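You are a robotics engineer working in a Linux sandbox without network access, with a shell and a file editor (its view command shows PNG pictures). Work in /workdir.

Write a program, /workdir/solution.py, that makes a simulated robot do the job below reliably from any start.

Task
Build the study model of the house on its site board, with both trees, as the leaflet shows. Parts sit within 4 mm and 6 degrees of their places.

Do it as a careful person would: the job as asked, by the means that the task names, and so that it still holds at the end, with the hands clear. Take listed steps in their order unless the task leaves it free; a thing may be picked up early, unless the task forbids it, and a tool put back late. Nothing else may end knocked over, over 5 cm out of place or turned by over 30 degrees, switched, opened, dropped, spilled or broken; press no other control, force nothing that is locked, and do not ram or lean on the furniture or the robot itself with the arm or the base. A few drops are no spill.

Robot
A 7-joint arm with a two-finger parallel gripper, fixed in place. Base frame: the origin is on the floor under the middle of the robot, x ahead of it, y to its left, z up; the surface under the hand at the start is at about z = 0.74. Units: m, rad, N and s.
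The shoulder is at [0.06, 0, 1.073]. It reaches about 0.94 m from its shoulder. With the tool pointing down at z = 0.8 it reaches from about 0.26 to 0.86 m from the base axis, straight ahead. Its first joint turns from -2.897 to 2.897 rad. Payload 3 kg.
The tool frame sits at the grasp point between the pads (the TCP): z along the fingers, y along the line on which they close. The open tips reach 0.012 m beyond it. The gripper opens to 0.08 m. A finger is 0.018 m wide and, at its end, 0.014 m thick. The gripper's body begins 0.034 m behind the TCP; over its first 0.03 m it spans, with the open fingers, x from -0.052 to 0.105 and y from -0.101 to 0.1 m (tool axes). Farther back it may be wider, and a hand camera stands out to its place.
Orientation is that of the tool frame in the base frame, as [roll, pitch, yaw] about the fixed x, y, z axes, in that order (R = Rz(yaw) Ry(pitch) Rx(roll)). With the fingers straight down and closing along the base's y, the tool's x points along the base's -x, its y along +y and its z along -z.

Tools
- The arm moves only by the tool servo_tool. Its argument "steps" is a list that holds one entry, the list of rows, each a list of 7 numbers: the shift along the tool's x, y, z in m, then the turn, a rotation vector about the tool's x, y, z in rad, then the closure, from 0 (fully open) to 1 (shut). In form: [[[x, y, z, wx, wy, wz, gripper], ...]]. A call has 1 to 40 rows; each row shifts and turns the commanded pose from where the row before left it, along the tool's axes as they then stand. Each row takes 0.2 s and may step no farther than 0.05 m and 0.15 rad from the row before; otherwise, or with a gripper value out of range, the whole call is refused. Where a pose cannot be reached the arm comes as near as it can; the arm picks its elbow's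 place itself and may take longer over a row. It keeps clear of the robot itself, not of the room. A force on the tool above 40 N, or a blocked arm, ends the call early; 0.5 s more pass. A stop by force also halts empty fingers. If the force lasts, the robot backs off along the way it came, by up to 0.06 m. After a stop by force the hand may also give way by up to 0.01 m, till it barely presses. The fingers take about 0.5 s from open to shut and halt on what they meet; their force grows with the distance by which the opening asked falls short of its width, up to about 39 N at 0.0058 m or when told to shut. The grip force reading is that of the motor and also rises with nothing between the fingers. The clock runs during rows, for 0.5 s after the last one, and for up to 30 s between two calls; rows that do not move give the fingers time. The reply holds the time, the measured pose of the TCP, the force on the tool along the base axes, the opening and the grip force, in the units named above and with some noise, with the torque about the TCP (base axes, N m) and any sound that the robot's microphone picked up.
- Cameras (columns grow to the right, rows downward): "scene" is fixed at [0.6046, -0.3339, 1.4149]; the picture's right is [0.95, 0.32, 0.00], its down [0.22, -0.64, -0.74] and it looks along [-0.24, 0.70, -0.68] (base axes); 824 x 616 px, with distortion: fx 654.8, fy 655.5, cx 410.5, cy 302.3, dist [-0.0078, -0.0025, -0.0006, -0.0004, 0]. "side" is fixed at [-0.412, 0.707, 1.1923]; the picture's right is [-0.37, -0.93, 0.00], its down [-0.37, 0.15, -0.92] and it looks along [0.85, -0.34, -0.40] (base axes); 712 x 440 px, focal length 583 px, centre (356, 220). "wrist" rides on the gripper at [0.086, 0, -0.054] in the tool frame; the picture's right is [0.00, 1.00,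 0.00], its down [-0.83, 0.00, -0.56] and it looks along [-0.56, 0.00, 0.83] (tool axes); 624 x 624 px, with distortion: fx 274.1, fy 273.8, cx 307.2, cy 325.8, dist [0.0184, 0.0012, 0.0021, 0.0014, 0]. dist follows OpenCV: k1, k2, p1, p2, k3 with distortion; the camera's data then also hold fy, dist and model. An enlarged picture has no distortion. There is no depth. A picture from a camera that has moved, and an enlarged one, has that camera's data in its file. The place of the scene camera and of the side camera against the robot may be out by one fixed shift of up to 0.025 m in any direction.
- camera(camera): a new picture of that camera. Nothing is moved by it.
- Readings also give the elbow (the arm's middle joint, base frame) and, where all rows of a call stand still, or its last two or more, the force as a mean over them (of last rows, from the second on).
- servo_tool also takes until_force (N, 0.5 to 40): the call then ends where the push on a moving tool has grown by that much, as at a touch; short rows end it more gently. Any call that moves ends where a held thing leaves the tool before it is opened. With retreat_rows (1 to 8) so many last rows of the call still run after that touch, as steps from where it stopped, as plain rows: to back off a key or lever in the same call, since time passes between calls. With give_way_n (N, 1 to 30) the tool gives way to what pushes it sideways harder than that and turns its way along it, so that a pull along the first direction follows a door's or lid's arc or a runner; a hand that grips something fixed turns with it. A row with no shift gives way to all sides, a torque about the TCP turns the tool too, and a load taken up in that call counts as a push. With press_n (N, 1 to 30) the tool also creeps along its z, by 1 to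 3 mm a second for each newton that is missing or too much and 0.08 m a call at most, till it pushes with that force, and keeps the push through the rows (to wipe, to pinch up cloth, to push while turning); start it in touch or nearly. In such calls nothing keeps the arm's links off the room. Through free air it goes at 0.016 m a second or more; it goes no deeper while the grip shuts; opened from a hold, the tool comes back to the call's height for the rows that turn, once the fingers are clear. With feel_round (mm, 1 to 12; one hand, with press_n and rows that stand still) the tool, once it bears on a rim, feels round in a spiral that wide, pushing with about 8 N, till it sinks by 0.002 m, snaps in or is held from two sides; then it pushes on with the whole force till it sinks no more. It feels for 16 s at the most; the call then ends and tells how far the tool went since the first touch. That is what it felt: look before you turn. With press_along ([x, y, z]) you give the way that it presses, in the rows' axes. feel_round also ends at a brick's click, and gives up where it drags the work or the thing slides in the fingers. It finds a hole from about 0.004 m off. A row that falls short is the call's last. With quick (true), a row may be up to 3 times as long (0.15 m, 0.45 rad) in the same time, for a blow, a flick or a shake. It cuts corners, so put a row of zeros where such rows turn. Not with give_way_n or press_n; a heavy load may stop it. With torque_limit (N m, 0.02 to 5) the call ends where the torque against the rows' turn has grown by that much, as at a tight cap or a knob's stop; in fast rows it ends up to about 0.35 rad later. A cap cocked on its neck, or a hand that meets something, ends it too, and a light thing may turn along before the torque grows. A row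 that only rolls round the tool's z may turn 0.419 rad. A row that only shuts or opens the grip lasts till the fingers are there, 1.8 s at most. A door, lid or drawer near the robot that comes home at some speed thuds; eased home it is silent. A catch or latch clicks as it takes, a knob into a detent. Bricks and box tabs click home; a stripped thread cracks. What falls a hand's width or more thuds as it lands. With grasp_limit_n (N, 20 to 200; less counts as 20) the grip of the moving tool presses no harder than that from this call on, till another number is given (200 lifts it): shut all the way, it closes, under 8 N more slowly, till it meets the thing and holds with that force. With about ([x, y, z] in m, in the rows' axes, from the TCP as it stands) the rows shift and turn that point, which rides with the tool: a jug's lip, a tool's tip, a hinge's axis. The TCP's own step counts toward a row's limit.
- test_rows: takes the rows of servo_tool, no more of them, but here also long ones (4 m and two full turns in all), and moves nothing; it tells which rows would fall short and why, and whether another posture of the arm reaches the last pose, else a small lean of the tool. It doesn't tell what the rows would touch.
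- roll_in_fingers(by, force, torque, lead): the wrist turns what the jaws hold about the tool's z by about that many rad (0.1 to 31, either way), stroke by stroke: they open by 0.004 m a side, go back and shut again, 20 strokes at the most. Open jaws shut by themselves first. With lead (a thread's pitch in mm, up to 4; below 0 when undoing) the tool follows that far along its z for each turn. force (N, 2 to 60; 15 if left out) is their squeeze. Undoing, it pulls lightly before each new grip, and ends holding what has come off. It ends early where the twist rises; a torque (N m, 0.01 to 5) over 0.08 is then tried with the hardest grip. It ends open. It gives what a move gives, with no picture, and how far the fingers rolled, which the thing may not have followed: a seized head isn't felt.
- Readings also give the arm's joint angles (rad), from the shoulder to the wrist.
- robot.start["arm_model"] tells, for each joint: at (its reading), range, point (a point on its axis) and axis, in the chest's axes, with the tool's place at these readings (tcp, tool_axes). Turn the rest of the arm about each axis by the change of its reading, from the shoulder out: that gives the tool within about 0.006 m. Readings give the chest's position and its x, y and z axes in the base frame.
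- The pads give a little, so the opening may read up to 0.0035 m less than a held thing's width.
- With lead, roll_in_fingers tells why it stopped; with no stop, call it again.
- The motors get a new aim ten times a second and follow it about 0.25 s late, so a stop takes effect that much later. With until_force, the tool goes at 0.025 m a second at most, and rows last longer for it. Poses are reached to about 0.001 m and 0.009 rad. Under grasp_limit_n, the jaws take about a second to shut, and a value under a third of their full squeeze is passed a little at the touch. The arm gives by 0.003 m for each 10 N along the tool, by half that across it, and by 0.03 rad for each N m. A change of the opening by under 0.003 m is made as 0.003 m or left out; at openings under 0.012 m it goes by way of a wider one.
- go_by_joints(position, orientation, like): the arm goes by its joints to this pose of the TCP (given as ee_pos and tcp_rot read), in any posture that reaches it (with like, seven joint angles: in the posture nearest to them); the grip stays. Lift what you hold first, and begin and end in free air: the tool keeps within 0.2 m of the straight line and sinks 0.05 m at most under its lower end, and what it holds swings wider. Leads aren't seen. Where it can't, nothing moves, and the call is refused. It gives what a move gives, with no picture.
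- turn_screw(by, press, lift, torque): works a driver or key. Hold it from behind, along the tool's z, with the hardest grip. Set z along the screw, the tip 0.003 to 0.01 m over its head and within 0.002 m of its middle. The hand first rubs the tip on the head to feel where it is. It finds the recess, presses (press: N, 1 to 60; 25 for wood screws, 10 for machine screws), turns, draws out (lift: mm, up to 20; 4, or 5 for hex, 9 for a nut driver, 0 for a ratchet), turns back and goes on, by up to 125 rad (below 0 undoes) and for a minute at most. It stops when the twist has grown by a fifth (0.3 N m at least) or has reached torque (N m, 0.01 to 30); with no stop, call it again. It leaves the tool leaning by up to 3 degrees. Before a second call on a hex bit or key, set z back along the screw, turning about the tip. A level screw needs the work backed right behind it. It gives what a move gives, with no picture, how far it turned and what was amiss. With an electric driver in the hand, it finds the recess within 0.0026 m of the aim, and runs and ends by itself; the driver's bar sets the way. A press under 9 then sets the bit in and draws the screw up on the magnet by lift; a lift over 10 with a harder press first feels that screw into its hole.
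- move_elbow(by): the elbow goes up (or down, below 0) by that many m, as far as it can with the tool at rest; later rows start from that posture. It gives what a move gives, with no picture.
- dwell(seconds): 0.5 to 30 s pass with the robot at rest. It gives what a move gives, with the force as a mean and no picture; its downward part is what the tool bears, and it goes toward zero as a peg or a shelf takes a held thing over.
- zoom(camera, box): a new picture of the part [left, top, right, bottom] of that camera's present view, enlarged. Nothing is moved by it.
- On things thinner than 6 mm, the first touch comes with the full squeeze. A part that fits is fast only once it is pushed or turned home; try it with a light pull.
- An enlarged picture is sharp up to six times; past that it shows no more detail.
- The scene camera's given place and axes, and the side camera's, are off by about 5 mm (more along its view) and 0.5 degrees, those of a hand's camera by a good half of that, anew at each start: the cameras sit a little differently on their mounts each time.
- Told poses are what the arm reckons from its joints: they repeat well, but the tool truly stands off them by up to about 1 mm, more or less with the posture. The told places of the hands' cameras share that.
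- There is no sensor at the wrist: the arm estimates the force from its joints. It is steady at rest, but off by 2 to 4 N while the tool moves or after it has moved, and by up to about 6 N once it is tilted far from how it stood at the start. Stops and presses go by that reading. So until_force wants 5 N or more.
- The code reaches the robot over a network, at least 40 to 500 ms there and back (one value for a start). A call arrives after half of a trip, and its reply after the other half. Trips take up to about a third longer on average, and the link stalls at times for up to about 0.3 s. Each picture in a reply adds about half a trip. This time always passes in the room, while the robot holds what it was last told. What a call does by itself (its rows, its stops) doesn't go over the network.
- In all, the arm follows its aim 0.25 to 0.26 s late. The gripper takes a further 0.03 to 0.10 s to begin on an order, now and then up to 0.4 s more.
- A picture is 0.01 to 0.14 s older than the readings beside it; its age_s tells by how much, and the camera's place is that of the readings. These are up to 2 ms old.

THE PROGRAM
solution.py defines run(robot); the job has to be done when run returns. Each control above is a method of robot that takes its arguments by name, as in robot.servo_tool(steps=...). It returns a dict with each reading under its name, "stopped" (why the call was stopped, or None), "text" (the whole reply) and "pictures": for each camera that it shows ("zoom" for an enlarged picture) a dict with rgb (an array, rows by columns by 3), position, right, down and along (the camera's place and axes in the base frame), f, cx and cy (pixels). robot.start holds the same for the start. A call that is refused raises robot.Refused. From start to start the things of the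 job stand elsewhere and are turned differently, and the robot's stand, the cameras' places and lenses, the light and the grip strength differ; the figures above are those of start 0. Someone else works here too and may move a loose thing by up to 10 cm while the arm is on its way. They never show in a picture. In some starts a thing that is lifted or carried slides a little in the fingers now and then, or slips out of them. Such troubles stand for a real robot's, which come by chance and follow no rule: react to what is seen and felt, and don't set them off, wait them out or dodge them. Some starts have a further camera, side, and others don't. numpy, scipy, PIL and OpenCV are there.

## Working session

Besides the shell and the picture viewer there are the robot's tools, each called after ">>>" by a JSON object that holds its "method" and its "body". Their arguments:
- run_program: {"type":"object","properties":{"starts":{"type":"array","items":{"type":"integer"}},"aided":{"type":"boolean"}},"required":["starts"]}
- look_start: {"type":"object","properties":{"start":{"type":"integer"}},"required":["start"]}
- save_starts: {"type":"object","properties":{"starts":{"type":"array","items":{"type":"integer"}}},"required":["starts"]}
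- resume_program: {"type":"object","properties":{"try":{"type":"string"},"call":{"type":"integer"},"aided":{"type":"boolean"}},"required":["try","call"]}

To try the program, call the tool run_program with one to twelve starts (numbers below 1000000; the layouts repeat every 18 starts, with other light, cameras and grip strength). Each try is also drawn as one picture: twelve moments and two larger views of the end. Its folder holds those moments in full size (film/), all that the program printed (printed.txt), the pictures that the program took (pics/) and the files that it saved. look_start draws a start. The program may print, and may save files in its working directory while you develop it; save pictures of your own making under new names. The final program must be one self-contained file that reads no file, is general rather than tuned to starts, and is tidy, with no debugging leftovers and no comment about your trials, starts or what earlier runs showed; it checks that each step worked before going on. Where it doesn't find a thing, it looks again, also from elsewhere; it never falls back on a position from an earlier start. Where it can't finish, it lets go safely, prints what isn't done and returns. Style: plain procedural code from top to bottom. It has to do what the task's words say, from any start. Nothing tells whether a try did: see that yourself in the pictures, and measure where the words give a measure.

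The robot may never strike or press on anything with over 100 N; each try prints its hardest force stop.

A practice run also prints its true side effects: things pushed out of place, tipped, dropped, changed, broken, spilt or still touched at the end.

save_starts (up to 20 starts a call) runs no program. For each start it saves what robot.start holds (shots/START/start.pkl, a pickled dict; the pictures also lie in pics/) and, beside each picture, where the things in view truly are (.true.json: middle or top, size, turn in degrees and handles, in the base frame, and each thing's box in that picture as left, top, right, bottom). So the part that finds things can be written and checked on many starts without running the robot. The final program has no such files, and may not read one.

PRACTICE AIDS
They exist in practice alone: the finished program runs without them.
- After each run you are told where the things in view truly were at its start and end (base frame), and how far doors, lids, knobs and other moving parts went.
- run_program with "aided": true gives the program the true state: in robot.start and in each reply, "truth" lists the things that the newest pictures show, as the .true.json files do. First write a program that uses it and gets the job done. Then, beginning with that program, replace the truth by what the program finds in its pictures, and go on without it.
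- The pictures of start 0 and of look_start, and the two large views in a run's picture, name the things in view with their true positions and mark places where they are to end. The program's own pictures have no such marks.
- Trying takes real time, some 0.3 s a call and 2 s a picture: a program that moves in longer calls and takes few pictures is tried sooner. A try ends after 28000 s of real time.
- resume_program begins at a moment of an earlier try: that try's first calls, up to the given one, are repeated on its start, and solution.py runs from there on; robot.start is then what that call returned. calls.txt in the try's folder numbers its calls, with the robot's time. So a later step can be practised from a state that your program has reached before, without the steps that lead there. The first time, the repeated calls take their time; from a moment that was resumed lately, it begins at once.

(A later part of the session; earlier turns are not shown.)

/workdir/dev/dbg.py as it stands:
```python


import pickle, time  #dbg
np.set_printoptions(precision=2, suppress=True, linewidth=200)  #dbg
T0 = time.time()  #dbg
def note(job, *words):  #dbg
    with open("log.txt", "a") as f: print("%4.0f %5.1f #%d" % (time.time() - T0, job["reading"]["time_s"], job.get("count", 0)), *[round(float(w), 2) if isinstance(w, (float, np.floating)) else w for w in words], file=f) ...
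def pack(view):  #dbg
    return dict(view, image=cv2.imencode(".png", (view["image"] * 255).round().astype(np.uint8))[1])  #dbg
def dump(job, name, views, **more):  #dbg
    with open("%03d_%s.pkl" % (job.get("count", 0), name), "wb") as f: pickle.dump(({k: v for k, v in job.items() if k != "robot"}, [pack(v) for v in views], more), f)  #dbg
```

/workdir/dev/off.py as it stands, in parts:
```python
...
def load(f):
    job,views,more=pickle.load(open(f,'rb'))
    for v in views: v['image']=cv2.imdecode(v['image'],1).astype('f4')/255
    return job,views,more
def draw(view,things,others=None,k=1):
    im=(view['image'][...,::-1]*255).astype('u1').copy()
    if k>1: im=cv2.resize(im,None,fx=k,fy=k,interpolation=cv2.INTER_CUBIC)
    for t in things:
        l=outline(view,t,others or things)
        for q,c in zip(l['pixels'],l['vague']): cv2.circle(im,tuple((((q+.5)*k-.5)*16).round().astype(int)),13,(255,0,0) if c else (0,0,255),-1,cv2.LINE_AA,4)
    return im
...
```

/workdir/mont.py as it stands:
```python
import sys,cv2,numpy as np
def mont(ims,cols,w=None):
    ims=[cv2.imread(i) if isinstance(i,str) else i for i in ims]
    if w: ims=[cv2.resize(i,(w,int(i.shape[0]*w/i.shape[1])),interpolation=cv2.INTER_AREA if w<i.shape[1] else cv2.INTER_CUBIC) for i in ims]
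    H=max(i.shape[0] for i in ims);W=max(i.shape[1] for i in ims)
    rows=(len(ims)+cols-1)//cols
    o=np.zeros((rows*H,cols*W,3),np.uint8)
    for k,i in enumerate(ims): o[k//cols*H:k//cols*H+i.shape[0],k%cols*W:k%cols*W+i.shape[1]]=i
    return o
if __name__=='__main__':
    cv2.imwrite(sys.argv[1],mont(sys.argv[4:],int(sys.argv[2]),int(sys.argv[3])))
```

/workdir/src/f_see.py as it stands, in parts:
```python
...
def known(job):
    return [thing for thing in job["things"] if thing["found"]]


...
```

```bash
cd /workdir; grep -n "" runs/015_start10/log.txt | sed -n '28,200p' | cut -d: -f2- | cut -c1-260
```

```text
  77  38.0 #19 hold blue wall 1 1 0.0 at [ 0.  0. 51.] w 12.0 pick [ 0.59 -1.07  0.   -0.  ] put [ 0.6  -0.13 -0.    0.  ]
  82  78.5 #22 fit blue wall  [0.98] [297.08 539.1  746.03]
  83  81.7 #22 closed 12.1 22.2 [1.3, 1.6, -1.2] [ 0.81  0.1   0.03 -0.6   3.    1.9 ]
  87  84.3 #23 grip [0.98] [0.98 0.72] [-1.25 -0.16  0.29  0.47 -2.71 -8.96]
  87  84.3 #23 hold blue wall 1 1 0.01 at [ 1.25 -0.17 51.29] w 12.0 pick [ 0.59 -1.08  0.    0.01] put [ 0.6  -0.12 -0.    0.  ]
  90  87.8 #24 grip [0.98] [0.98 0.99] [-1.24 -0.16  0.41 -0.76 -4.3  -8.21]
  93  89.8 #25 grip [0.98] [0.98 0.97] [-1.22 -0.17  0.34 -0.7   0.27 -7.64]
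  94  89.8 #26 gauge [ 0.24  0.43 15.1   1.43  0.8  -1.89] board [0.37 0.12 1.23] hand [-0.15 -0.1  -0.15 -0.54  0.29 -0.23] [0.98 0.94 0.97 0.99]
  95  91.8 #26 settle 1 [-0.1   0.1  -0.04]
  96  91.8 #27 grip [0.96] [0.96 0.95] [-1.26 -0.18  0.36 -1.2   0.92 -7.6 ]
  97  91.8 #28 gauge [-0.32 -0.06 15.09  0.46 -0.2  -1.35] board [ 0.   -0.14 -0.06] hand [-0.16 -0.09 -0.35 -0.64  0.35 -0.38] [0.96 0.94 0.98 0.98]
 112 107.5 #28 settle 11 [-0.1   0.07 -0.02]
 112 107.5 #29 grip [0.95] [0.95 0.94] [-1.26 -0.18  0.36 -1.26  0.9  -7.78]
 113 107.5 #30 gauge [-0.15  0.15 15.22  0.48 -0.11 -1.11] board [-0.03  0.07 -0.04] hand [-0.18 -0.1  -0.24 -0.61  0.37 -0.36] [0.95 0.94 0.96 0.98]
 120 114.9 #30 lower 15.22 left -0.2 2.5:[-0.16 -0.18 -2.72] F-0 4.9:[ 0.14 -0.08 -4.02] F-0 7.4:[-0.06 -0.08 -7.02] F-0 9.8:[-0.36 -0.48 -9.62] F-0 12.3:[ -0.06  -0.18 -12.22] F-0 14.8:[ -0.16  -0.08 -13.62] F-0 17.2:[ -0.06   0.12 -15.42] F2
 123 118.4 #32 confirm 0 True [0.98 0.96] [ 0.08 -0.15 -3.04]
 123 118.4 #32 === step 1 red wall 1
 124 119.5 #32 hold red wall 1 1 0.0 at [ 0.  0. 51.] w 12.0 pick [ 0.69 -1.02  0.   -0.  ] put [0.46 1.46 0.   0.  ]
 127 124.0 #34 REVIEW wall rack 0.44 0.38 [0.44 0.95]
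 127 124.0 #34 fit wall rack  [0.91 0.75] [326.21 616.04 740.03]
 127 124.0 #34 REVIEW red wall 0.37 0.44 [0.37 0.9 ]
 127 124.0 #34 fit red wall  [0.92] [300.33 648.62 746.03]
 128 124.0 #34 REVIEW notched wall 0.43 0.5 [0.43 0.81]
 128 124.0 #34 fit notched wall  [0.9] [245.33 605.54 746.03]
 129 125.9 #35 fit red wall  [0.96] [300.37 648.66 746.03]
 130 129.1 #35 closed 12.1 22.6 [0.6, 1.6, -0.4] [ 0.07  0.01 -0.47 -0.59 -1.    1.25]
 134 131.7 #36 grip [0.81 0.81 0.76 0.81 0.43 0.57 0.79 0.85 0.43 0.43 0.55 0.65 0.64 0.81 0.39 0.42 0.81 0.8  0.39 0.42 0.52 0.6 ] [0.6  0.72] [ -0.11  -0.19   1.16   6.21 -22.41 -10.28]
 135 131.7 #36 hold red wall 1 1 0.07 at [ 0.08 -0.18 52.17] w 12.0 pick [ 0.69 -1.02 -0.    0.  ] put [ 0.46 -1.67 -0.01  0.02]
 139 135.8 #37 grip [0.77 0.77 0.76 0.76 0.47 0.57 0.78 0.78 0.47 0.46 0.47 0.55 0.63 0.76 0.43 0.47 0.72 0.71 0.45 0.48 0.39 0.51] [0.54 0.66] [  0.05  -0.25   3.61   1.98 -58.8   -7.75]
 139 135.8 #37 hold red wall 1 1 0.18 at [-0.27 -0.24 54.6 ] w 12.0 pick [ 0.46 -1.67 -0.01  0.03] put [ 0.46 -1.67 -0.    0.06]
 142 138.2 #38 grip [0.79 0.76 0.66 0.77 0.48 0.51 0.59 0.77 0.42 0.42 0.36 0.43 0.6  0.73 0.49 0.5  0.69 0.68 0.4  0.44 0.3  0.46] [0.54 0.6 ] [ -0.38  -0.25   1.25   2.13 -14.16  -6.42]
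 143 138.2 #38 hold red wall 1 1 0.04 at [ 0.36 -0.25 52.25] w 12.0 pick [ 0.46 -1.67 -0.    0.06] put [ 0.46 -1.68 -0.    0.01]
 146 140.6 #39 grip [0.77 0.77 0.69 0.77 0.39 0.52 0.78 0.78 0.42 0.43 0.48 0.54 0.6  0.75 0.43 0.42 0.7  0.73 0.43 0.43 0.41 0.53] [0.55 0.67] [ -0.06  -0.28   3.63  -0.44 -56.99  -4.97]
 146 140.6 #39 === step 1 red wall 2
 147 142.2 #39 hold red wall 1 1 0.17 at [-0.15 -0.28 54.63] w 12.0 pick [ 0.46 -1.68 -0.    0.02] put [ 0.68 -1.51  0.    0.06]
 152 146.5 #40 grip [0.92] [0.92 0.72] [  0.04  -0.33   2.05  -0.06 -32.41  -4.17]
 152 146.5 #40 hold red wall 1 1 0.1 at [-0.11 -0.33 53.05] w 12.0 pick [ 0.68 -1.51  0.    0.06] put [ 0.68 -1.51  0.    0.03]
 155 148.5 #41 grip [0.97] [0.98 0.7 ] [-0.31 -0.3   0.81  1.14 -3.78 -4.24]
 155 148.5 #41 hold red wall 1 1 0.01 at [ 0.3  -0.3  51.81] w 12.0 pick [ 0.68 -1.51 -0.    0.04] put [ 0.68 -1.51 -0.    0.  ]
 157 150.5 #42 grip [0.96] [0.98 0.69] [-0.5  -0.28  0.83  1.08 -2.08 -4.91]
 162 156.2 #42 lower 3.25 left -0.15 2.6:[ 0.4 -0.1 -2.9] F-0 5.2:[ 0.6  0.2 -3.4] F4
 164 159.4 #42 === step 1 red wall 3
 164 160.4 #42 hold red wall 1 1 0.0 at [ 0.  0. 51.] w 12.0 pick [ 0.68 -1.51 -0.    0.  ] put [0.46 1.46 0.   0.  ]
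 167 163.1 #44 REVIEW terrace slab 0.38 0.4 [0.38 0.97]
 167 163.1 #44 fit terrace slab  [0.91 0.74] [ 65.56 533.18 740.03]
 168 165.0 #45 fit red wall  [0.98] [ 20.65 679.93 740.03]
 170 168.2 #45 closed 12.1 22.2 [1.5, -0.6, 1.1] [-0.15 -0.17 -0.47 -6.59  2.    1.12]
 173 170.8 #46 grip [0.98] [0.98 0.71] [-0.14 -0.17  0.65  0.89 -7.5  -9.76]
 173 170.8 #46 hold red wall 1 1 0.02 at [ 0.13 -0.17 51.65] w 12.0 pick [ 0.68 -1.51 -0.    0.  ] put [ 0.46 -1.67 -0.    0.01]
 178 175.2 #47 grip [0.78 0.78 0.68 0.78 0.46 0.5  0.78 0.78 0.43 0.44 0.5  0.56 0.62 0.76 0.41 0.41 0.74 0.74 0.43 0.46 0.44 0.54] [0.54 0.7 ] [  0.14  -0.22   3.29  -1.46 -54.97  -7.33]
 179 175.2 #47 hold red wall 1 1 0.16 at [-0.32 -0.22 54.27] w 12.0 pick [ 0.46 -1.67 -0.    0.01] put [ 0.46 -1.67  0.    0.05]
 181 177.6 #48 grip [0.79 0.79 0.66 0.79 0.45 0.53 0.61 0.8  0.44 0.45 0.35 0.44 0.62 0.77 0.49 0.53 0.69 0.68 0.4  0.44 0.31 0.48] [0.53 0.63] [   0.69   -0.21    5.97   -2.17 -109.28   -7.8 ]
 182 177.6 #48 hold red wall 1 1 0.33 at [-1.34 -0.21 56.86] w 12.0 pick [ 0.46 -1.67  0.01  0.06] put [ 0.46 -1.67  0.    0.11]
 184 179.9 #49 grip [0.82 0.82 0.68 0.83 0.59 0.63 0.57 0.76 0.43 0.43 0.32 0.33 0.65 0.68 0.55 0.57 0.66 0.66 0.37 0.37 0.34 0.37] [0.42 0.61] [ -0.2   -0.19   6.11  -2.87 -88.95  -8.02]
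 187 182.4 #50 grip [0.79 0.78 0.76 0.77 0.62 0.64 0.76 0.77 0.45 0.44 0.35 0.43 0.72 0.72 0.56 0.59 0.78 0.8  0.41 0.44 0.39 0.41] [0.5  0.58] [   1.09   -0.21   15.61   -1.57 -170.65   -7.31]
 189 182.4 #51 gauge [  2.38  -0.08   6.86   0.01 -13.83  -0.42] board [-0.58  0.66  0.44] hand [ 0.26 -0.06 -0.22  0.36 -0.24 -0.32] [0.79 0.85 0.99 0.98]
 210 206.3 #51 settle 16 [ 0.1  -0.06 -0.  ]
 212 206.3 #52 grip [0.69 0.68 0.75 0.74 0.58 0.6  0.74 0.65 0.38 0.36 0.26 0.46 0.76 0.75 0.56 0.51 0.77 0.76 0.41 0.44 0.36 0.45] [0.45 0.75] [   0.08   -0.22   23.52   -2.37 -189.28   -6.51]
 213 206.3 #53 gauge [-1.12 -0.17  8.6  -2.68 29.79 -3.25] board [ 0.07  0.08 -0.31] hand [ 0.26 -0.03 -0.32  0.37 -0.34 -0.38] [0.75 0.69 0.99 0.98]
 230 225.0 #53 settle 12 [-0.11 -0.16  0.05]
 231 225.0 #54 grip [0.64 0.68 0.7  0.69 0.51 0.38 0.69 0.68 0.33 0.38 0.26 0.29 0.64 0.63 0.42 0.48 0.69 0.69 0.23 0.41 0.24 0.33] [0.33 0.81] [ -0.4   -0.25  25.16  -4.27 -87.09  -5.15]
 232 225.0 #55 gauge [  1.43  -0.38  11.14  -6.89 -41.42   2.99] board [0.05 0.06 0.35] hand [ 0.25 -0.   -0.2   0.13 -0.07 -0.23] [0.72 0.67 0.99 0.98]
 238 232.3 #55 settle 4 [ 0.09 -0.05  0.1 ]
 240 232.3 #56 grip [0.6  0.62 0.63 0.63 0.48 0.47 0.68 0.65 0.25 0.36 0.2  0.21 0.62 0.61 0.32 0.53 0.66 0.68 0.18 0.2  0.26 0.21] [0.21 0.86] [  -1.16   -0.15   35.33   -9.95 -191.61   -7.65]
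 241 232.3 #57 gauge [-2.43  0.15  6.71 -0.82 76.36  0.  ] board [-0.07 -0.1  -0.32] hand [ 0.26 -0.05 -0.31  0.33 -0.19 -0.4 ] [0.63 0.44 0.99 0.99]
 244 236.9 #57 lower 6.71 left -2.08 2.9:[-0.15 -0.26 -3.58] F2 5.8:[ 0.25  0.34 -6.58] F1 8.7:[ 0.15  0.34 -8.78] F1
 248 240.1 #59 confirm 1 True [0.78 0.95] [ 0.01 -0.2  -3.71]
 248 240.1 #59 === step 2 window wall 1
 249 240.1 #59 hold window wall 1 1 0.02 at [ 0.  0. 51.] w 12.0 pick [ 0.73 -1.12  0.   -0.  ] put [ 0.52 -0.06 -0.    0.  ]
 253 246.4 #62 fit window wall  [0.99] [381.22 658.68 746.03]
 255 249.6 #62 closed 12.1 22.3 [0.9, 0.4, -1.2] [-0.43  0.2  -0.37 -0.6  -2.   -2.53]
 258 252.2 #63 grip [0.98] [0.98 0.91] [-0.03 -0.22  0.66 -1.8   2.54 -5.75]
 258 252.2 #63 hold window wall 1 1 0.01 at [ 0.03 -0.22 51.66] w 12.0 pick [ 0.73 -1.12 -0.    0.  ] put [ 0.52 -0.06  0.   -0.  ]
 262 255.8 #64 grip [0.98] [0.98 0.98] [-0.19 -0.22  0.61 -1.55  7.41 -5.23]
 265 257.7 #65 grip [0.96] [0.96 0.78] [ 0.15 -0.23  0.46 -1.32  8.27 -5.66]
 266 257.7 #66 gauge [-0.93 -0.76 14.54 -3.79  3.85  4.92] board [ 0.16 -0.26  0.19] hand [-0.07 -0.07 -0.16 -0.18  0.4  -0.76] [0.96 0.93 0.99 0.99]
 270 262.5 #66 settle 3 [0.07 0.01 0.02]
 271 262.5 #67 grip [0.93] [0.93 0.78] [ 0.13 -0.24  0.48 -1.51  8.01 -5.69]
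 272 262.5 #68 gauge [ 0.09 -0.02 15.05 -4.23  3.16 -0.37] board [-0.02 -0.07 -0.38] hand [-0.16 -0.12 -0.2  -0.07  0.3  -0.84] [0.93 0.92 0.99 0.99]
 277 267.1 #68 lower 15.05 left 8.75 2.4:[ 0.63  1.11 -2.7 ] F0 4.9:[ 0.73  0.81 -4.2 ] F0 7.3:[ 0.53  0.71 -6.1 ] F3 9.7:[ 0.33  0.51 -6.3 ] F10
 280 268.9 #69 grip [0.93] [0.93 0.78] [-1.67 -0.05  1.38 -4.52 -4.12 -3.48]
 281 268.9 #70 gauge [ -1.76  -0.62  15.33  -7.33 -15.66  -0.09] board [0.14 0.01 0.12] hand [-0.09 -0.05 -0.11 -0.25  0.35 -0.9 ] [0.93 0.85 0.99 0.99]
 288 275.8 #70 settle 4 [ 0.06 -0.11  0.04]
 288 275.8 #71 grip [0.95] [0.95 0.86] [ -2.55   0.03   1.12 -14.74  13.84  -5.76]
 289 275.8 #72 gauge [ 0.15 -0.06 15.59 -3.38 -8.12  1.15] board [-0.11  0.12 -0.04] hand [-0.12 -0.13 -0.32 -0.16  0.48 -0.85] [0.92 0.89 0.99 0.98]
 293 279.3 #72 lower 15.59 left 9.86 2.5:[ 0.16 -0.07 -2.43] F0 5.0:[-0.04 -0.17 -4.93] F1 7.5:[ 0.56  0.53 -5.73] F7
 296 281.1 #73 grip [0.91] [0.91 0.87] [-2.57  0.07  1.85 -5.99  6.55 -2.74]
 297 281.1 #74 gauge [-0.55  0.55 14.78 12.08 -5.31 -6.87] board [-0.05 -0.1   0.01] hand [-0.17 -0.14 -0.19 -0.31  0.39 -0.86] [0.91 0.91 0.99 0.98]
 306 290.1 #74 settle 6 [ 0.02 -0.06  0.01]
 307 290.1 #75 grip [0.88] [0.88 0.87] [-2.92  0.11  2.33 -1.29 -2.55 -1.43]
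 308 290.1 #76 gauge [-1.44  0.17 13.88  8.95 13.99 -0.31] board [-0.05  0.08  0.15] hand [-0.09 -0.09 -0.13 -0.13  0.33 -0.97] [0.89 0.57 0.99 0.99]
 323 305.4 #76 settle 10 [-0.08 -0.04  0.07]
 324 305.4 #77 grip [0.87] [0.87 0.72] [-3.    0.12  2.34 -1.78 -3.84 -1.38]
 325 305.4 #78 gauge [-0.35  0.41 14.9  -2.14 -2.78  0.78] board [ 0.12  0.08 -0.13] hand [-0.1  -0.15 -0.18 -0.07  0.47 -0.68] [0.89 0.56 0.99 0.98]
 330 309.9 #78 lower 14.9 left 7.97 2.4:[ 0.08 -0.38 -2.63] F1 4.8:[-0.02 -0.28 -4.33] F1 7.2:[-0.12 -0.08 -6.73] F2 9.7:[-0.22  0.42 -6.93] F8
 332 311.7 #79 grip [0.88] [0.88 0.81] [-2.91  0.13  2.34 -1.85  1.32 -1.47]
 333 311.7 #80 gauge [  0.87   0.5   15.29   5.49 -26.89  -0.53] board [-0.08 -0.13  0.2 ] hand [-0.1  -0.1  -0.18 -0.1   0.28 -0.81] [0.85 0.9  0.99 0.99]
 340 318.6 #80 settle 4 [-0.07  0.03 -0.01]
 342 318.6 #81 grip [0.89] [0.89 0.83] [-2.94  0.13  2.31 -0.45  2.29 -1.31]
 343 318.6 #82 gauge [-1.36 -0.36 14.09 -5.8  12.24  1.14] board [0.02 0.11 0.04] hand [-0.06 -0.08 -0.08 -0.17  0.52 -0.83] [0.9  0.57 0.99 0.99]
 356 332.3 #82 settle 9 [ 0.14 -0.1  -0.11]
 356 332.3 #83 grip [0.89] [0.89 0.81] [-2.93  0.13  2.35 -1.49  1.72 -1.55]
 358 332.3 #84 gauge [ 0.35  0.65 15.43 14.02 -6.2  -4.9 ] board [-0.1  -0.09 -0.11] hand [-0.11 -0.12 -0.01 -0.32  0.48 -0.95] [0.85 0.91 0.99 0.98]
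 370 345.3 #84 settle 9 [ 0.03  0.14 -0.07]
 370 345.3 #85 grip [0.89] [0.89 0.8 ] [-2.89  0.12  2.31 -0.44  1.71 -1.13]
 371 345.3 #86 gauge [-1.53 -0.68 14.42  1.33  3.91 -0.14] board [0.04 0.01 0.02] hand [-0.09 -0.1  -0.13 -0.13  0.44 -0.86] [0.9  0.57 0.99 0.98]
 376 350.0 #86 lower 14.43 left 7.67 2.3:[ 0.28  0.02 -1.76] F-0 4.7:[ 0.08 -0.08 -4.16] F-0 7.0:[ 0.38 -0.08 -6.06] F1 9.4:[ 0.68  0.82 -6.76] F6
 379 351.8 #87 grip [0.9] [0.9  0.81] [-2.91  0.13  2.28 -1.24 15.37 -1.48]
 380 351.8 #88 gauge [  0.86   0.44  15.21  14.46 -23.66  -2.54] board [ 0.03 -0.02  0.14] hand [-0.1  -0.08 -0.18 -0.23  0.4  -0.88] [0.85 0.9  0.99 0.99]
 389 361.4 #88 settle 6 [-0.05  0.06 -0.06]
 389 361.4 #89 grip [0.88] [0.88 0.9 ] [-2.87  0.11  2.26 -0.75 16.08 -1.22]
 390 361.4 #90 gauge [ -0.92  -1.24  13.89 -12.97  10.8   -0.36] board [-0.01 -0.   -0.2 ] hand [-0.11 -0.08 -0.16 -0.29  0.63 -0.96] [0.88 0.54 0.99 0.98]
 398 369.8 #90 settle 5 [-0.07  0.    0.02]
 399 369.8 #91 grip [0.88] [0.88 0.83] [-2.91  0.12  2.26 -1.56 16.1  -1.57]
 400 369.8 #92 gauge [ 0.53 -0.41 14.86  3.71 -4.26 -0.27] board [0.03 0.02 0.05] hand [-0.09 -0.07 -0.24 -0.17  0.4  -0.95] [0.91 0.74 0.99 0.99]
 409 378.8 #92 settle 6 [ 0.12 -0.05  0.06]
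 410 378.8 #93 grip [0.88] [0.88 0.78] [-2.8   0.11  2.24 -1.16 16.44 -1.44]
 411 378.8 #94 gauge [  0.01  -0.08  15.75  11.85 -17.05  -3.12] board [-0.03  0.07  0.09] hand [-0.07 -0.12 -0.06 -0.39  0.47 -0.84] [0.85 0.91 0.99 0.98]
 415 383.3 #94 lower 15.75 left 7.61 2.5:[ 0.17 -0.22 -2.84] F-0 5.1:[-0.13 -0.32 -5.64] F0 7.6:[-0.03 -0.02 -6.84] F3 10.1:[ 0.97  1.18 -8.14] F6
 418 385.1 #95 grip [0.88] [0.88 0.84] [-2.75  0.11  2.09 -0.22 54.59 -1.35]
 419 385.1 #96 gauge [  0.72  -0.29  14.62   2.16 -37.18  -3.06] board [-0.02 -0.04  0.  ] hand [-0.1  -0.12 -0.21 -0.34  0.62 -0.81] [0.84 0.9  0.99 0.99]
 435 404.5 #96 settle 13 [ 0.07 -0.04 -0.1 ]
 436 404.5 #97 grip [0.88] [0.88 0.82] [-2.82  0.1   2.09  0.21 55.13 -1.12]
 437 404.5 #98 gauge [ -0.41  -0.96  13.86 -12.97  10.65  -1.14] board [ 0.01 -0.09 -0.15] hand [-0.14 -0.11 -0.17 -0.19  0.53 -0.89] [0.88 0.63 0.97 0.98]
 440 408.6 #98 settle 2 [-0.07 -0.02  0.02]
 441 408.6 #99 grip [0.86] [0.86 0.83] [-2.83  0.12  2.12 -0.92 55.03 -1.36]
 442 408.6 #100 gauge [ 0.02 -0.57 14.23 -1.79 -0.42 -1.17] board [-0.04  0.03  0.02] hand [-0.12 -0.11 -0.18 -0.23  0.55 -0.95] [0.86 0.51 0.98 0.98]
 468 436.9 #100 settle 20 [0.01 0.04 0.03]
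 469 436.9 #101 grip [0.85 0.85 0.78 0.85 0.73 0.72 0.76 0.76 0.75 0.79 0.67 0.66 0.64 0.79 0.64 0.64 0.66 0.74 0.65 0.65 0.61 0.6 ] [0.6  0.85] [-2.89  0.13  2.12 -1.32 55.21 -1.43]
 470 436.9 #102 gauge [ 0.41 -0.24 13.89 -2.68  0.67 -0.82] board [-0.06  0.03 -0.  ] hand [-0.13 -0.14 -0.12 -0.21  0.58 -0.94] [0.86 0.59 0.97 0.99]
 474 441.5 #102 lower 13.89 left 8.37 2.6:[ 0.07 -0.05 -2.52] F-1 5.3:[-0.13 -0.05 -5.12] F-0 7.9:[ 0.17  0.15 -5.52] F5
 477 443.2 #103 grip [0.85 0.85 0.78 0.85 0.74 0.74 0.77 0.77 0.74 0.78 0.66 0.68 0.74 0.8  0.63 0.63 0.66 0.73 0.62 0.73 0.61 0.61] [0.61 0.82] [-2.71  0.14  2.29  0.01 51.99 -1.49]
 478 443.2 #104 gauge [ 0.55 -0.44 14.18 -2.11 -3.22 -0.82] board [-0.01 -0.05 -0.03] hand [-0.16 -0.15 -0.15 -0.29  0.55 -0.9 ] [0.86 0.58 0.97 0.99]
 481 447.1 #104 settle 2 [ 0.05 -0.12  0.04]
 482 447.1 #105 grip [0.83 0.83 0.82 0.83 0.73 0.75 0.75 0.75 0.73 0.79 0.6  0.63 0.74 0.75 0.64 0.64 0.68 0.72 0.69 0.62 0.6  0.6 ] [0.6  0.87] [-2.83  0.13  2.05 -1.49 58.95 -1.48]
 483 447.1 #106 gauge [ 0.62 -0.08 14.24 -2.88 -3.78 -1.06] board [-0.02 -0.03  0.1 ] hand [-0.17 -0.13 -0.14 -0.36  0.71 -0.83] [0.85 0.58 0.97 0.99]
 487 451.9 #106 lower 14.24 left 8.17 2.7:[ 0.07 -0.05 -2.27] F-1 5.4:[-0.03 -0.05 -5.37] F-1 8.1:[ 0.17  0.35 -6.07] F4
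 489 453.7 #107 grip [0.85] [0.85 0.83] [-2.83  0.13  2.08 -1.12 64.   -1.56]
 490 453.7 #108 gauge [ 0.6  -0.19 14.64 -2.37 -7.34 -0.72] board [0.06 0.11 0.09] hand [-0.12 -0.15 -0.14 -0.26  0.63 -0.75] [0.86 0.59 0.98 0.99]
 497 461.2 #108 settle 5 [-0.    0.02 -0.02]
 497 461.2 #109 grip [0.86] [0.86 0.84] [-2.75  0.12  2.04 -0.83 64.22 -1.63]
 498 461.2 #110 gauge [ 0.39  0.36 14.54 -2.02 -7.65 -0.77] board [ 0.1   0.01 -0.1 ] hand [-0.09 -0.12 -0.07 -0.27  0.62 -0.76] [0.87 0.52 0.98 0.98]
 502 465.8 #110 lower 14.54 left 7.81 2.4:[-0.17  0.19 -2.43] F-1 4.7:[-0.27 -0.11 -4.93] F-1 7.1:[ 0.03  0.09 -6.53] F1 9.5:[ 0.03  0.19 -6.73] F6
 504 467.5 #111 grip [0.87] [0.87 0.82] [-2.75  0.12  2.01 -0.84 69.35 -1.54]
 505 467.5 #112 gauge [  2.1    1.09  15.1   11.11 -22.47  -3.07] board [ 0.07 -0.05  0.07] hand [-0.1  -0.09 -0.22 -0.42  0.7  -0.7 ] [0.84 0.9  0.98 0.98]
 515 478.6 #112 settle 7 [ 0.12  0.07 -0.11]
 516 478.6 #113 grip [0.87] [0.87 0.9 ] [-2.75  0.11  2.    0.18 69.41 -1.04]
 517 478.6 #114 gauge [ -1.25   0.33  14.16 -14.78   6.04  -1.49] board [-0.01  0.02 -0.34] hand [-0.15 -0.14 -0.23 -0.17  0.57 -0.82] [0.88 0.52 0.96 0.99]
 521 483.3 #114 settle 3 [-0.08  0.05 -0.01]
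 522 483.3 #115 grip [0.87] [0.87 0.84] [-2.82  0.12  2.05 -0.29 69.72 -1.43]
 523 483.3 #116 gauge [ -0.71   0.79  13.81 -13.92   6.04  -1.  ] board [ 0.04 -0.01  0.1 ] hand [-0.14 -0.13 -0.19 -0.18  0.32 -0.73] [0.88 0.7  0.94 0.99]
 527 487.4 #116 lower 13.81 left 9.07 2.6:[-0.13 -0.36 -2.54] F0 5.3:[-0.13 -0.06 -4.74] F2 7.9:[-0.13  0.04 -4.74] F8
 529 489.2 #117 grip [0.85] [0.85 0.8 ] [-2.71  0.11  1.96 -0.26 72.69 -1.45]
 530 489.2 #118 gauge [  1.78   1.25  14.3   10.24 -10.63  -2.7 ] board [-0.09 -0.08  0.19] hand [-0.14 -0.1  -0.16 -0.29  0.47 -0.8 ] [0.84 0.9  0.96 0.99]
 538 497.6 #118 settle 5 [ 0.08 -0.05 -0.12]
 538 497.6 #119 grip [0.88] [0.88 0.82] [-2.71  0.1   1.98  0.62 71.89 -0.99]
 539 497.6 #120 gauge [ -1.88  -0.83  13.77 -13.35   2.91  -1.63] board [0.11 0.06 0.04] hand [-0.07 -0.04 -0.14 -0.25  0.45 -0.84] [0.89 0.7  0.97 0.98]
 558 518.5 #120 settle 14 [-0.07 -0.11 -0.05]
 558 518.5 #121 grip [0.86] [0.86 0.86] [-2.71  0.12  1.94 -0.96 73.61 -1.58]
 559 518.5 #122 gauge [-1.13  0.18 14.22  4.71 -1.72 -0.93] board [-0.14  0.07 -0.14] hand [-0.09 -0.14 -0.13 -0.27  0.39 -0.86] [0.87 0.42 0.97 0.99]
 563 522.7 #122 lower 14.22 left 8.34 2.7:[ 0.28 -0.29 -2.38] F-1 5.4:[ 0.28 -0.19 -5.58] F-1 8.1:[ 0.28 -0.09 -5.88] F4
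 566 524.5 #123 grip [0.84 0.84 0.78 0.84 0.7  0.71 0.75 0.82 0.73 0.78 0.67 0.68 0.68 0.8  0.62 0.65 0.66 0.72 0.57 0.63 0.59 0.59] [0.59 0.76] [-2.8   0.12  1.95 -1.38 73.72 -1.31]
 567 524.5 #124 gauge [  0.61   0.99  14.95   9.   -18.89  -2.61] board [ 0.12 -0.22 -0.14] hand [-0.21 -0.1  -0.13 -0.27  0.43 -0.78] [0.83 0.71 0.97 0.99]
 580 540.4 #124 settle 10 [ 0.08 -0.03 -0.03]
 581 540.4 #125 grip [0.84 0.84 0.82 0.84 0.7  0.73 0.72 0.75 0.71 0.8  0.69 0.7  0.73 0.66 0.61 0.56 0.65 0.74 0.7  0.64 0.6  0.6 ] [0.6 0.8] [-2.8   0.14  1.96 -1.18 74.64 -1.46]
 582 540.4 #126 gauge [-0.47 -0.72 14.2   0.45 12.47 -1.45] board [-0.12  0.23  0.13] hand [-0.08 -0.13 -0.13 -0.23  0.43 -0.98] [0.86 0.47 0.96 0.98]
 592 552.2 #126 settle 7 [ 0.04 -0.07  0.01]
 593 552.2 #127 grip [0.84 0.84 0.82 0.83 0.68 0.73 0.74 0.82 0.69 0.79 0.6  0.6  0.69 0.64 0.63 0.65 0.67 0.71 0.75 0.63 0.59 0.59] [0.59 0.79] [-2.75  0.13  1.92 -1.04 74.39 -1.35]
 595 552.2 #128 gauge [ -0.9   -0.69  14.84   5.87 -12.59  -2.25] board [ 0.02 -0.08  0.07] hand [-0.12 -0.12 -0.07 -0.29  0.48 -0.77] [0.86 0.54 0.97 0.99]
 599 557.5 #128 lower 14.84 left 8.42 2.4:[ 0.14  0.05 -2.82] F-1 4.8:[-0.06  0.05 -5.02] F-0 7.2:[ 0.24  0.15 -5.92] F2 9.6:[ 0.64  0.65 -6.42] F7
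 601 559.2 #129 grip [0.85] [0.85 0.86] [-2.7   0.11  1.87  0.21 88.63 -1.4 ]
 602 559.2 #130 gauge [  1.44   0.55  14.5   16.38 -14.88  -3.24] board [ 0.12 -0.01  0.  ] hand [-0.09 -0.07 -0.16 -0.3   0.49 -0.87] [0.83 0.62 0.95 0.99]
 606 563.4 #130 settle 2 [ 0.08  0.06 -0.08]
```

View /workdir/runs/015_start17/film.png

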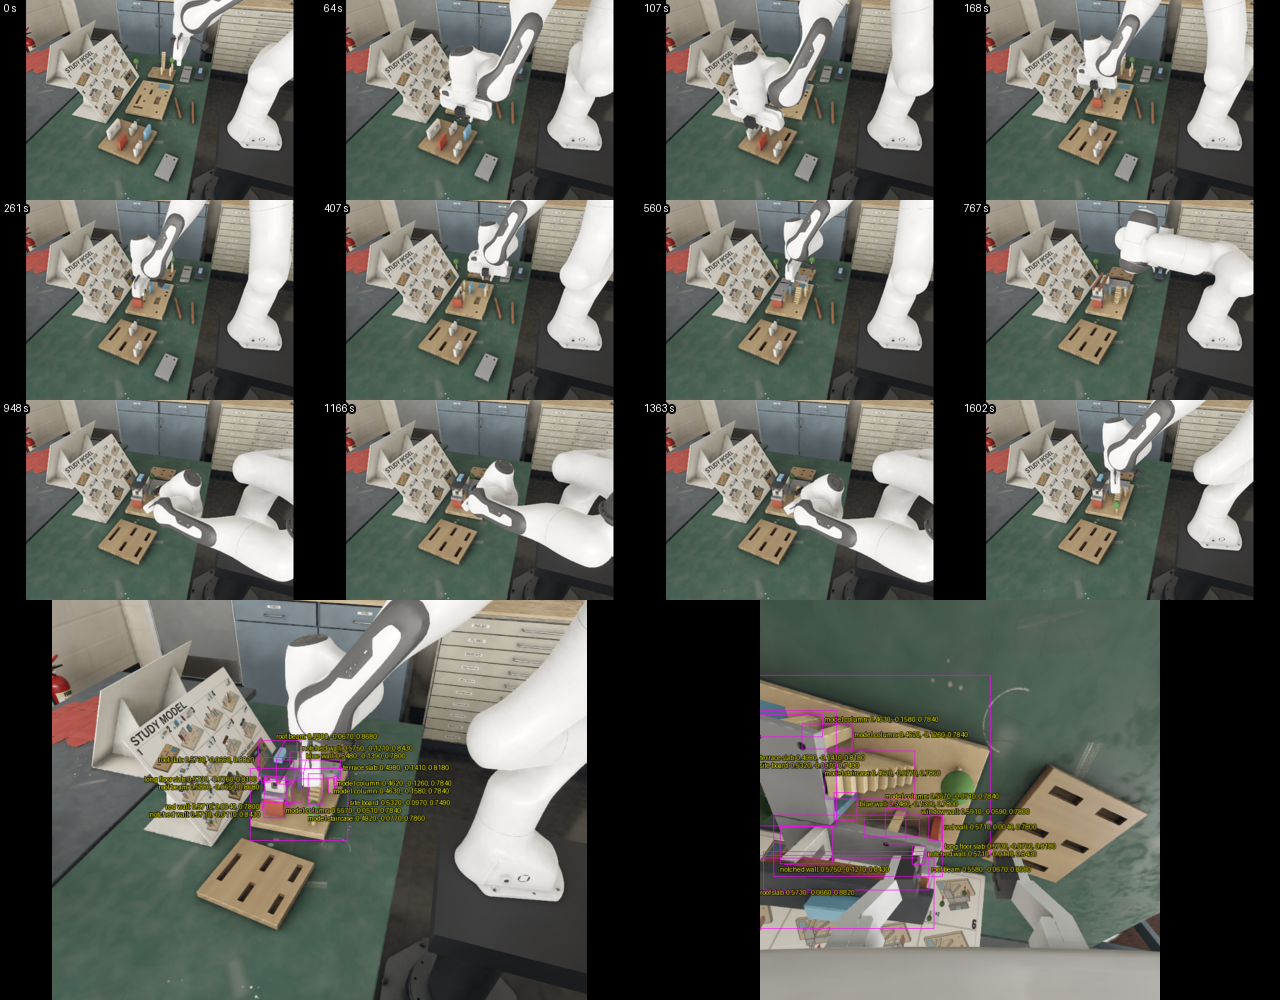

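```bash
cd /workdir && grep -B6 -A2 "STOP" runs/015_start10/log.txt | sed -E 's/grip \[([0-9. ]{14})[^]]*\]/grip [\1]/' | cut -c1-230; grep "===" runs/015_start17/log.txt | tr '\n' ';' | tr -s ' '; ls runs/015_start10 | head -30 | tr '\n' ' '
cat > v1.py <<'EOF'
exec(open('dev/off.py').read())
ims=[]
for f in sys.argv[2:]:
    f,_,sel=f.partition(':')
    job,V,m=load(glob.glob(f'runs/{sys.argv[1]}/{f}*.pkl')[0])
    for i,v in enumerate(V):
        if sel and str(i) not in sel: continue
        K=known(job);ims.append(draw(v,K))
for i,im in enumerate(ims): cv2.imwrite(f'/tmp/v{i}.png',im)
os.system('python3 mont.py /tmp/o.png %d 620 '%min(len(ims),2 if len(ims)==4 else 3)+' '.join(f'/tmp/v{i}.png' for i in range(len(ims))))
EOF
python3 v1.py 015_start10 036 037 068_g:0 076_g:01 030_g:0
```

```text
 57 37.5 #19 === step 0 blue wall 1; 96 97.8 #32 === step 1 red wall 1; 140 144.5 #45 === step 2 window wall 1; 201 201.0 #64 === step 3 column 1; 271 275.0 #83 === step 4 column 1; 317 319.1 #99 === step 5 column 1; 363 362.4 #115 === step 6 column 1; 404 405.5 #128 === step 7 staircase 1; 485 480.8 #144 === step 8 long slab 1; 534 539.1 #157 === step 9 terrace slab 1; 567 579.3 #171 === step 10 notched wall 1; 601 611.8 #181 === step 11 notched wall 1; 632 643.1 #191 === step 12 beam 1; 684 699.0 #207 === step 13 beam 1; 744 754.1 #224 === step 14 roof 1; 783 792.4 #237 === step 15 tree 1; 870 872.7 #256 === step 16 tree 1;1581 1537.0 #441 === step 16 tree 2;1597 1554.2 #442 === step 16 tree 3;1604 1561.4 #445 === step 16 tree 4;011_calib.pkl 017_survey.pkl 022_ready.pkl 026_gauge.pkl 028_gauge.pkl 030_gauge.pkl 032_confirm.pkl 034_review.pkl 035_ready.pkl 036_grip.pkl 037_grip.pkl 038_grip.pkl 039_grip.pkl 044_review.pkl 045_ready.pkl 047_grip.pkl 048_grip.pkl 049_grip.pkl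 050_grip.pkl 051_gauge.pkl 052_grip.pkl 053_gauge.pkl 054_grip.pkl 055_gauge.pkl 056_grip.pkl 057_gauge.pkl 059_confirm.pkl 062_ready.pkl 066_gauge.pkl 068_gauge.pkl 
```

View /tmp/o.png

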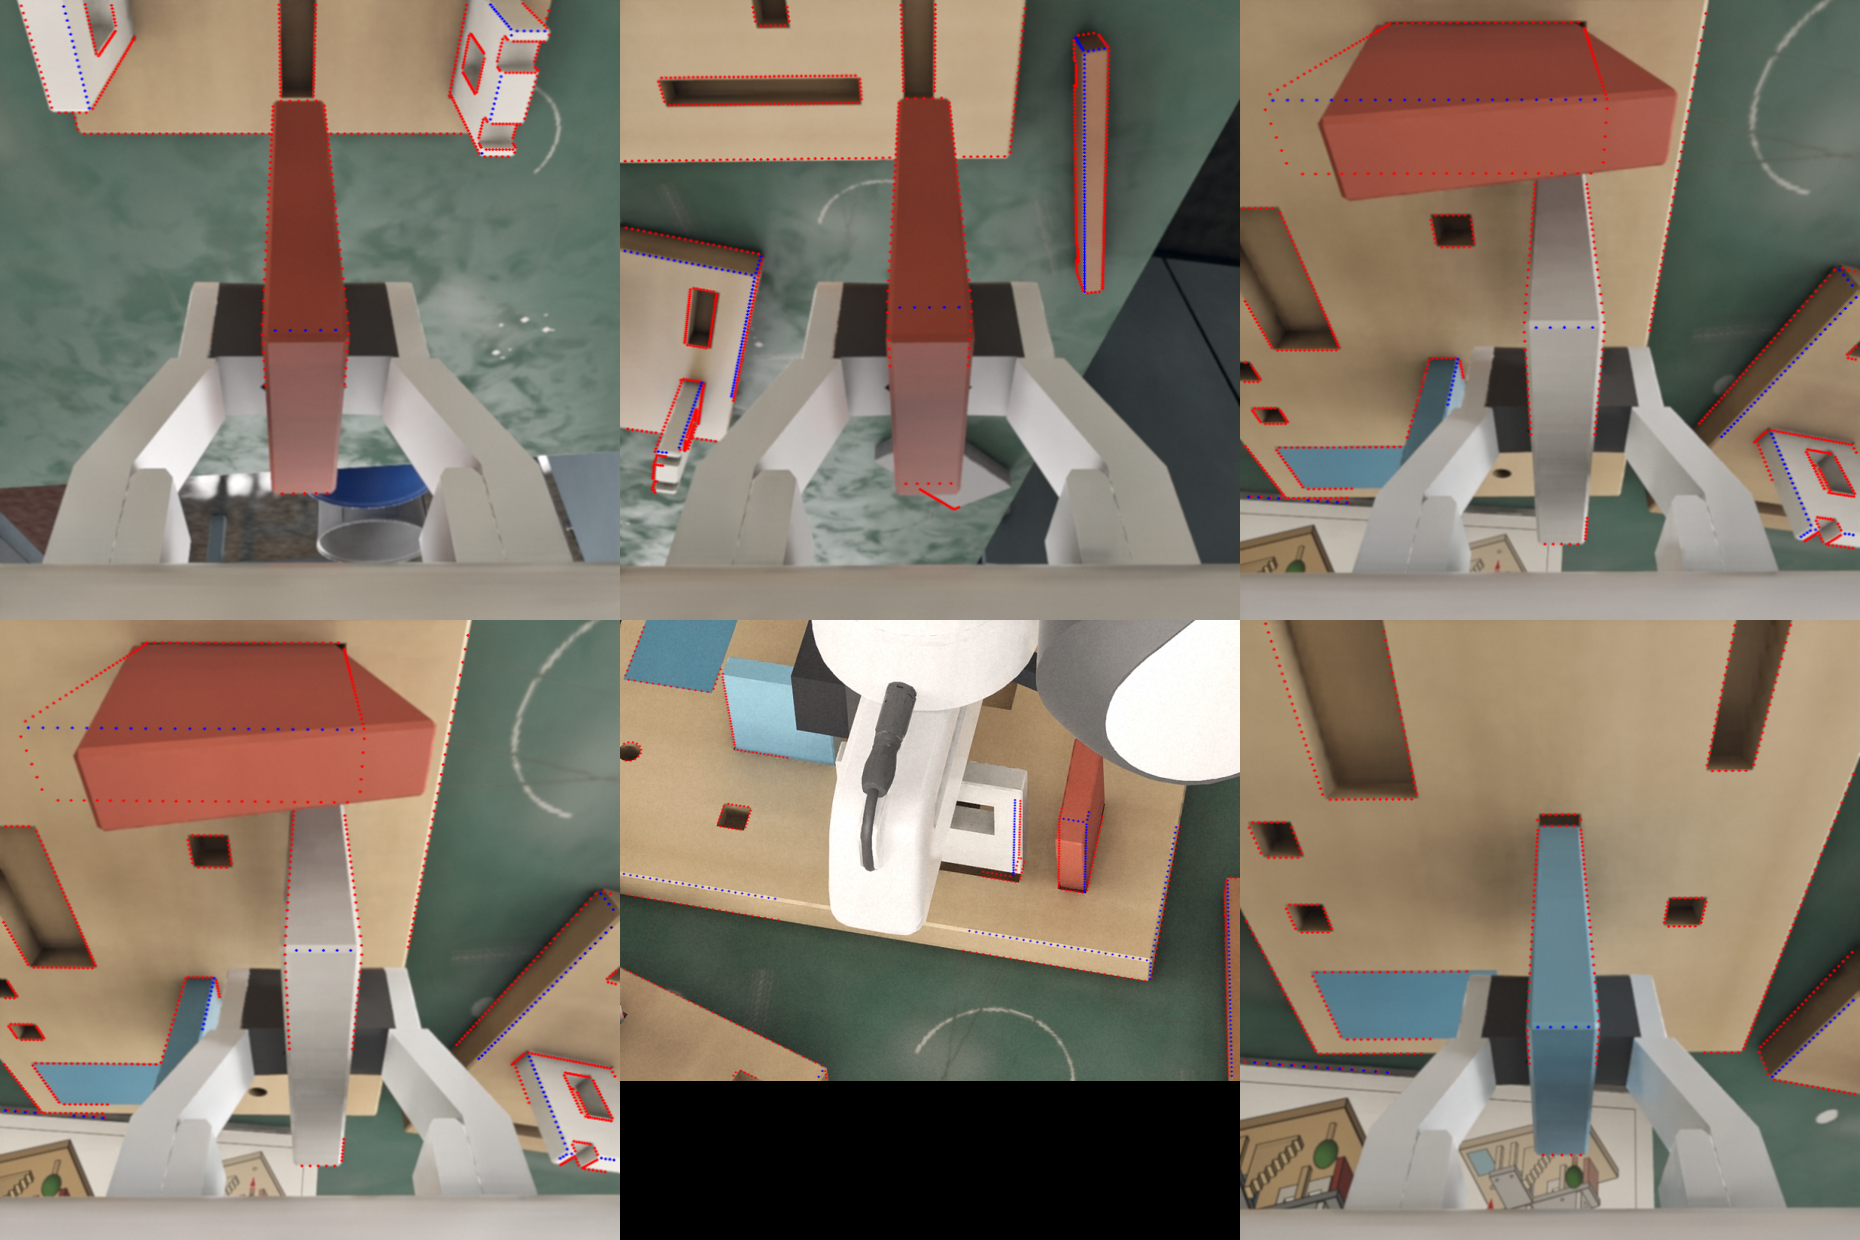

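```bash
cd /workdir && cat > lg <<'EOF'
#!/bin/bash
# lg run pattern
sed -E 's/(grip|fit [a-z ]+ (\[[^]]*\])?) \[([0-9. ]{14})[^]]+\]/\1 [\3..]/' runs/$1/log.txt | tr -s ' ' | sed 's/\[ /[/g'
EOF
chmod +x lg; grep -v -E "s (zoom|servo_tool|test_rows)$" runs/015_start10/calls.txt | head; ./lg 015_start10 | grep -E "===|LOST|confirm" | cut -c1-100 | tail -22; ./lg 015_start10 | awk '/=== step 6 column 1/{f=1} f' | grep -v -E "settle|grip|gauge|lower" | cut -c1-170 | head -50
```

```text
 123 118.4 #32 confirm 0 True [0.98 0.96] [0.08 -0.15 -3.04]
 123 118.4 #32 === step 1 red wall 1
 146 140.6 #39 === step 1 red wall 2
 164 159.4 #42 === step 1 red wall 3
 248 240.1 #59 confirm 1 True [0.78 0.95] [0.01 -0.2 -3.71]
 248 240.1 #59 === step 2 window wall 1
 726 662.6 #160 === step 2 window wall 2
 744 679.6 #162 === step 2 window wall 3
 797 725.0 #177 confirm 2 True [0.86 0.82] [-0.26 -0.16 -2.93]
 797 725.0 #177 === step 3 column 1
 845 766.6 #188 confirm 3 True [0.95 0.77] [-0.17 0.03 -6.43]
 845 766.6 #188 === step 4 column 1
 881 798.7 #197 confirm 4 True [0.98 0.83] [-0.17 0.15 -6.68]
 881 798.7 #197 === step 5 column 1
 932 849.1 #210 confirm 5 True [0.92 0.84] [-0.05 -0.17 -10.03]
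 932 849.1 #210 === step 6 column 1
1376 1267.3 #313 === step 6 column 2
1393 1285.6 #315 === step 6 column 3
1401 1295.6 #318 === step 6 column 4
1407 1299.1 #320 === step 6 column 5
1419 1310.4 #322 === step 6 column 6
1426 1315.8 #324 === step 6 column 7
 932 849.1 #210 === step 6 column 1
 933 850.5 #210 hold column 2 3 0.25 at [0. 0. 57.45] w 12.0 pick [0.59 -3.11 -0. 0. ] put [0.64 -0.26 -0. 0. ]
 938 856.5 #213 fit column [0.97] [576.13 286.23 ..]
 939 859.7 #213 closed 11.5 22.1 [0.6, 2.0, 1.0] [0.15 0.69 -0.72 1.59 4. -0.63]
 943 862.3 #214 hold column 1 3 0.06 at [0.26 -0.72 57.54] w 12.0 pick [0.59 -3.14 0. 0.01] put [0.64 -0.26 -0.01 0.02]
1376 1267.3 #313 === step 6 column 2
1378 1268.7 #313 hold column 1 1 0.19 at [0.29 1.61 58.65] w 12.0 pick [0.64 -0.25 0.01 -0.05] put [0.68 -3.04 0. -0.06]
1385 1275.9 #314 hold column 1 1 0.04 at [0.26 0.66 58.07] w 12.0 pick [0.68 -3.04 -0. -0.06] put [0.68 -3.04 0. -0.01]
1393 1285.6 #315 === step 6 column 3
1394 1286.4 #315 hold column 2 3 0.25 at [0. 0. 57.45] w 12.0 pick [0.68 -3.05 -0. -0. ] put [0.64 -0.26 -0. 0. ]
1398 1290.7 #318 fit column [0.98] [0.48 679.38 ..]
1399 1294.0 #318 closed 3.4 7.6 [3.0, 1.9, -0.2] [6.89 -20.53 -27.02 45.38 24.4 17.15]
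1401 1295.6 #318 === step 6 column 4
1402 1296.4 #318 hold column 2 3 0.25 at [0. 0. 57.45] w 12.0 pick [0.68 -3.03 -0. -0. ] put [0.64 -0.26 -0. 0. ]
1405 1299.1 #320 REVIEW column 0.0 0.34 [0.04 0.01]
1405 1299.1 #320 fit column [0. 0.] [1.45 679.46 ..]
1406 1299.1 #320 fit column [0. 0.4 0. 0.05 0. 0.39 0. 0.05] [622.58 313.65 ..]
1407 1299.1 #320 fit column [0.41, 0.31, 0.3, 0.29, 0.38, 0.31, 0.27, 0.26] [0. 0.53 0.5 ..] [18.47 566.77 746.03]
1407 1299.1 #320 === step 6 column 5
1408 1299.1 #320 hold column 3 3 0.25 at [0. 0. 57.45] w 12.0 pick [0.57 1.57 -0. -0. ] put [0.64 -0.26 -0. 0. ]
1418 1310.4 #322 REVIEW column 0.0 0.34 [0.15 0.01]
1418 1310.4 #322 fit column [0.01 0.01] [18.97 565.19 ..]
1418 1310.4 #322 fit column [0.48 0.52 0.32 0.25 0.47 0.51 0.31 0.25] [622.72 312.95 ..]
1419 1310.4 #322 fit column [0.43, 0.38, 0.28, 0.27, 0.4, 0.34, 0.25, 0.25] [0.33 0.53 0.17..] [154.64 601.87 740.03]
1419 1310.4 #322 REVIEW beam 0.42 0.47 [0.42 0.92]
1419 1310.4 #322 fit beam [0.94] [256.11 322.96 ..]
1419 1310.4 #322 REVIEW beam 0.13 0.2 [0.13 0.8 ]
1419 1310.4 #322 fit beam [0.97] [410.03 151.37 ..]
1419 1310.4 #322 === step 6 column 6
1421 1310.4 #322 hold column 2 2 0.25 at [0. 0. 57.45] w 12.0 pick [0.61 1.2 -0. -0. ] put [0.64 -0.26 -0. 0. ]
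1425 1315.8 #324 REVIEW column 0.0 0.34 [0.18 0.01]
1425 1315.8 #324 fit column [0. 0.01] [157.53 604.03 ..]
1425 1315.8 #324 fit column [0. 0. 0. 0. 0. 0. 0. 0.] [576.41 287.14 ..]
1426 1315.8 #324 fit column [0.39, 0.26, 0.23, 0.19, 0.37, 0.25, 0.25, 0.19] [0.53 0. 0.53..] [162.64 401.7 740.03]
1426 1315.8 #324 REVIEW terrace slab 0.38 0.38 [0.38 1. ]
1426 1315.8 #324 fit terrace slab [0.9 0.83] [65.51 532.05 ..]
1426 1315.8 #324 === step 6 column 7
1445 1333.4 #328 REVIEW beam 0.44 0.46 [0.44 0.95]
1445 1333.4 #328 fit beam [0.7 0.7] [407.8 151.38 ..]
1445 1333.4 #328 REVIEW roof 0.44 0.35 [0.44 0.84]
1445 1333.4 #328 fit roof [0.81 0.87] [566.16 148.53 ..]
1445 1333.4 #328 fit column [0. 0. 0. 0. 0. 0. 0. 0.] [576.03 286.39 ..]
1447 1333.4 #328 fit column [0.33, 0.33, 0.29, 0.23, 0.32, 0.28, 0.23, 0.23] [0.45 0.55 0. ..] [608.18 517.66 746.03]
1448 1333.4 #328 fit column [0.38, 0.36, 0.35, 0.35, 0.35, 0.34] [0.58 0.59 0.49..] [537.82 530.58 765.99]
1469 1353.5 #332 REVIEW beam 0.22 0.46 [0.22 0.99]
1469 1353.5 #332 fit beam [0.93] [254.37 322.3 ..]
1469 1353.5 #332 REVIEW roof 0.32 0.35 [0.32 0.84]
1470 1353.5 #332 fit roof [0.88 0.88] [562.53 148.36 ..]
1470 1353.5 #332 fit column [0.14 0.12 0.17 0. 0.14 0.19 0.17 0. ] [622.37 313.7 ..]
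1472 1353.5 #332 fit column [0.3, 0.29, 0.24, 0.23, 0.26, 0.26, 0.25, 0.23] [0. 0.48 0. ..] [549.04 581.81 746.03]
```

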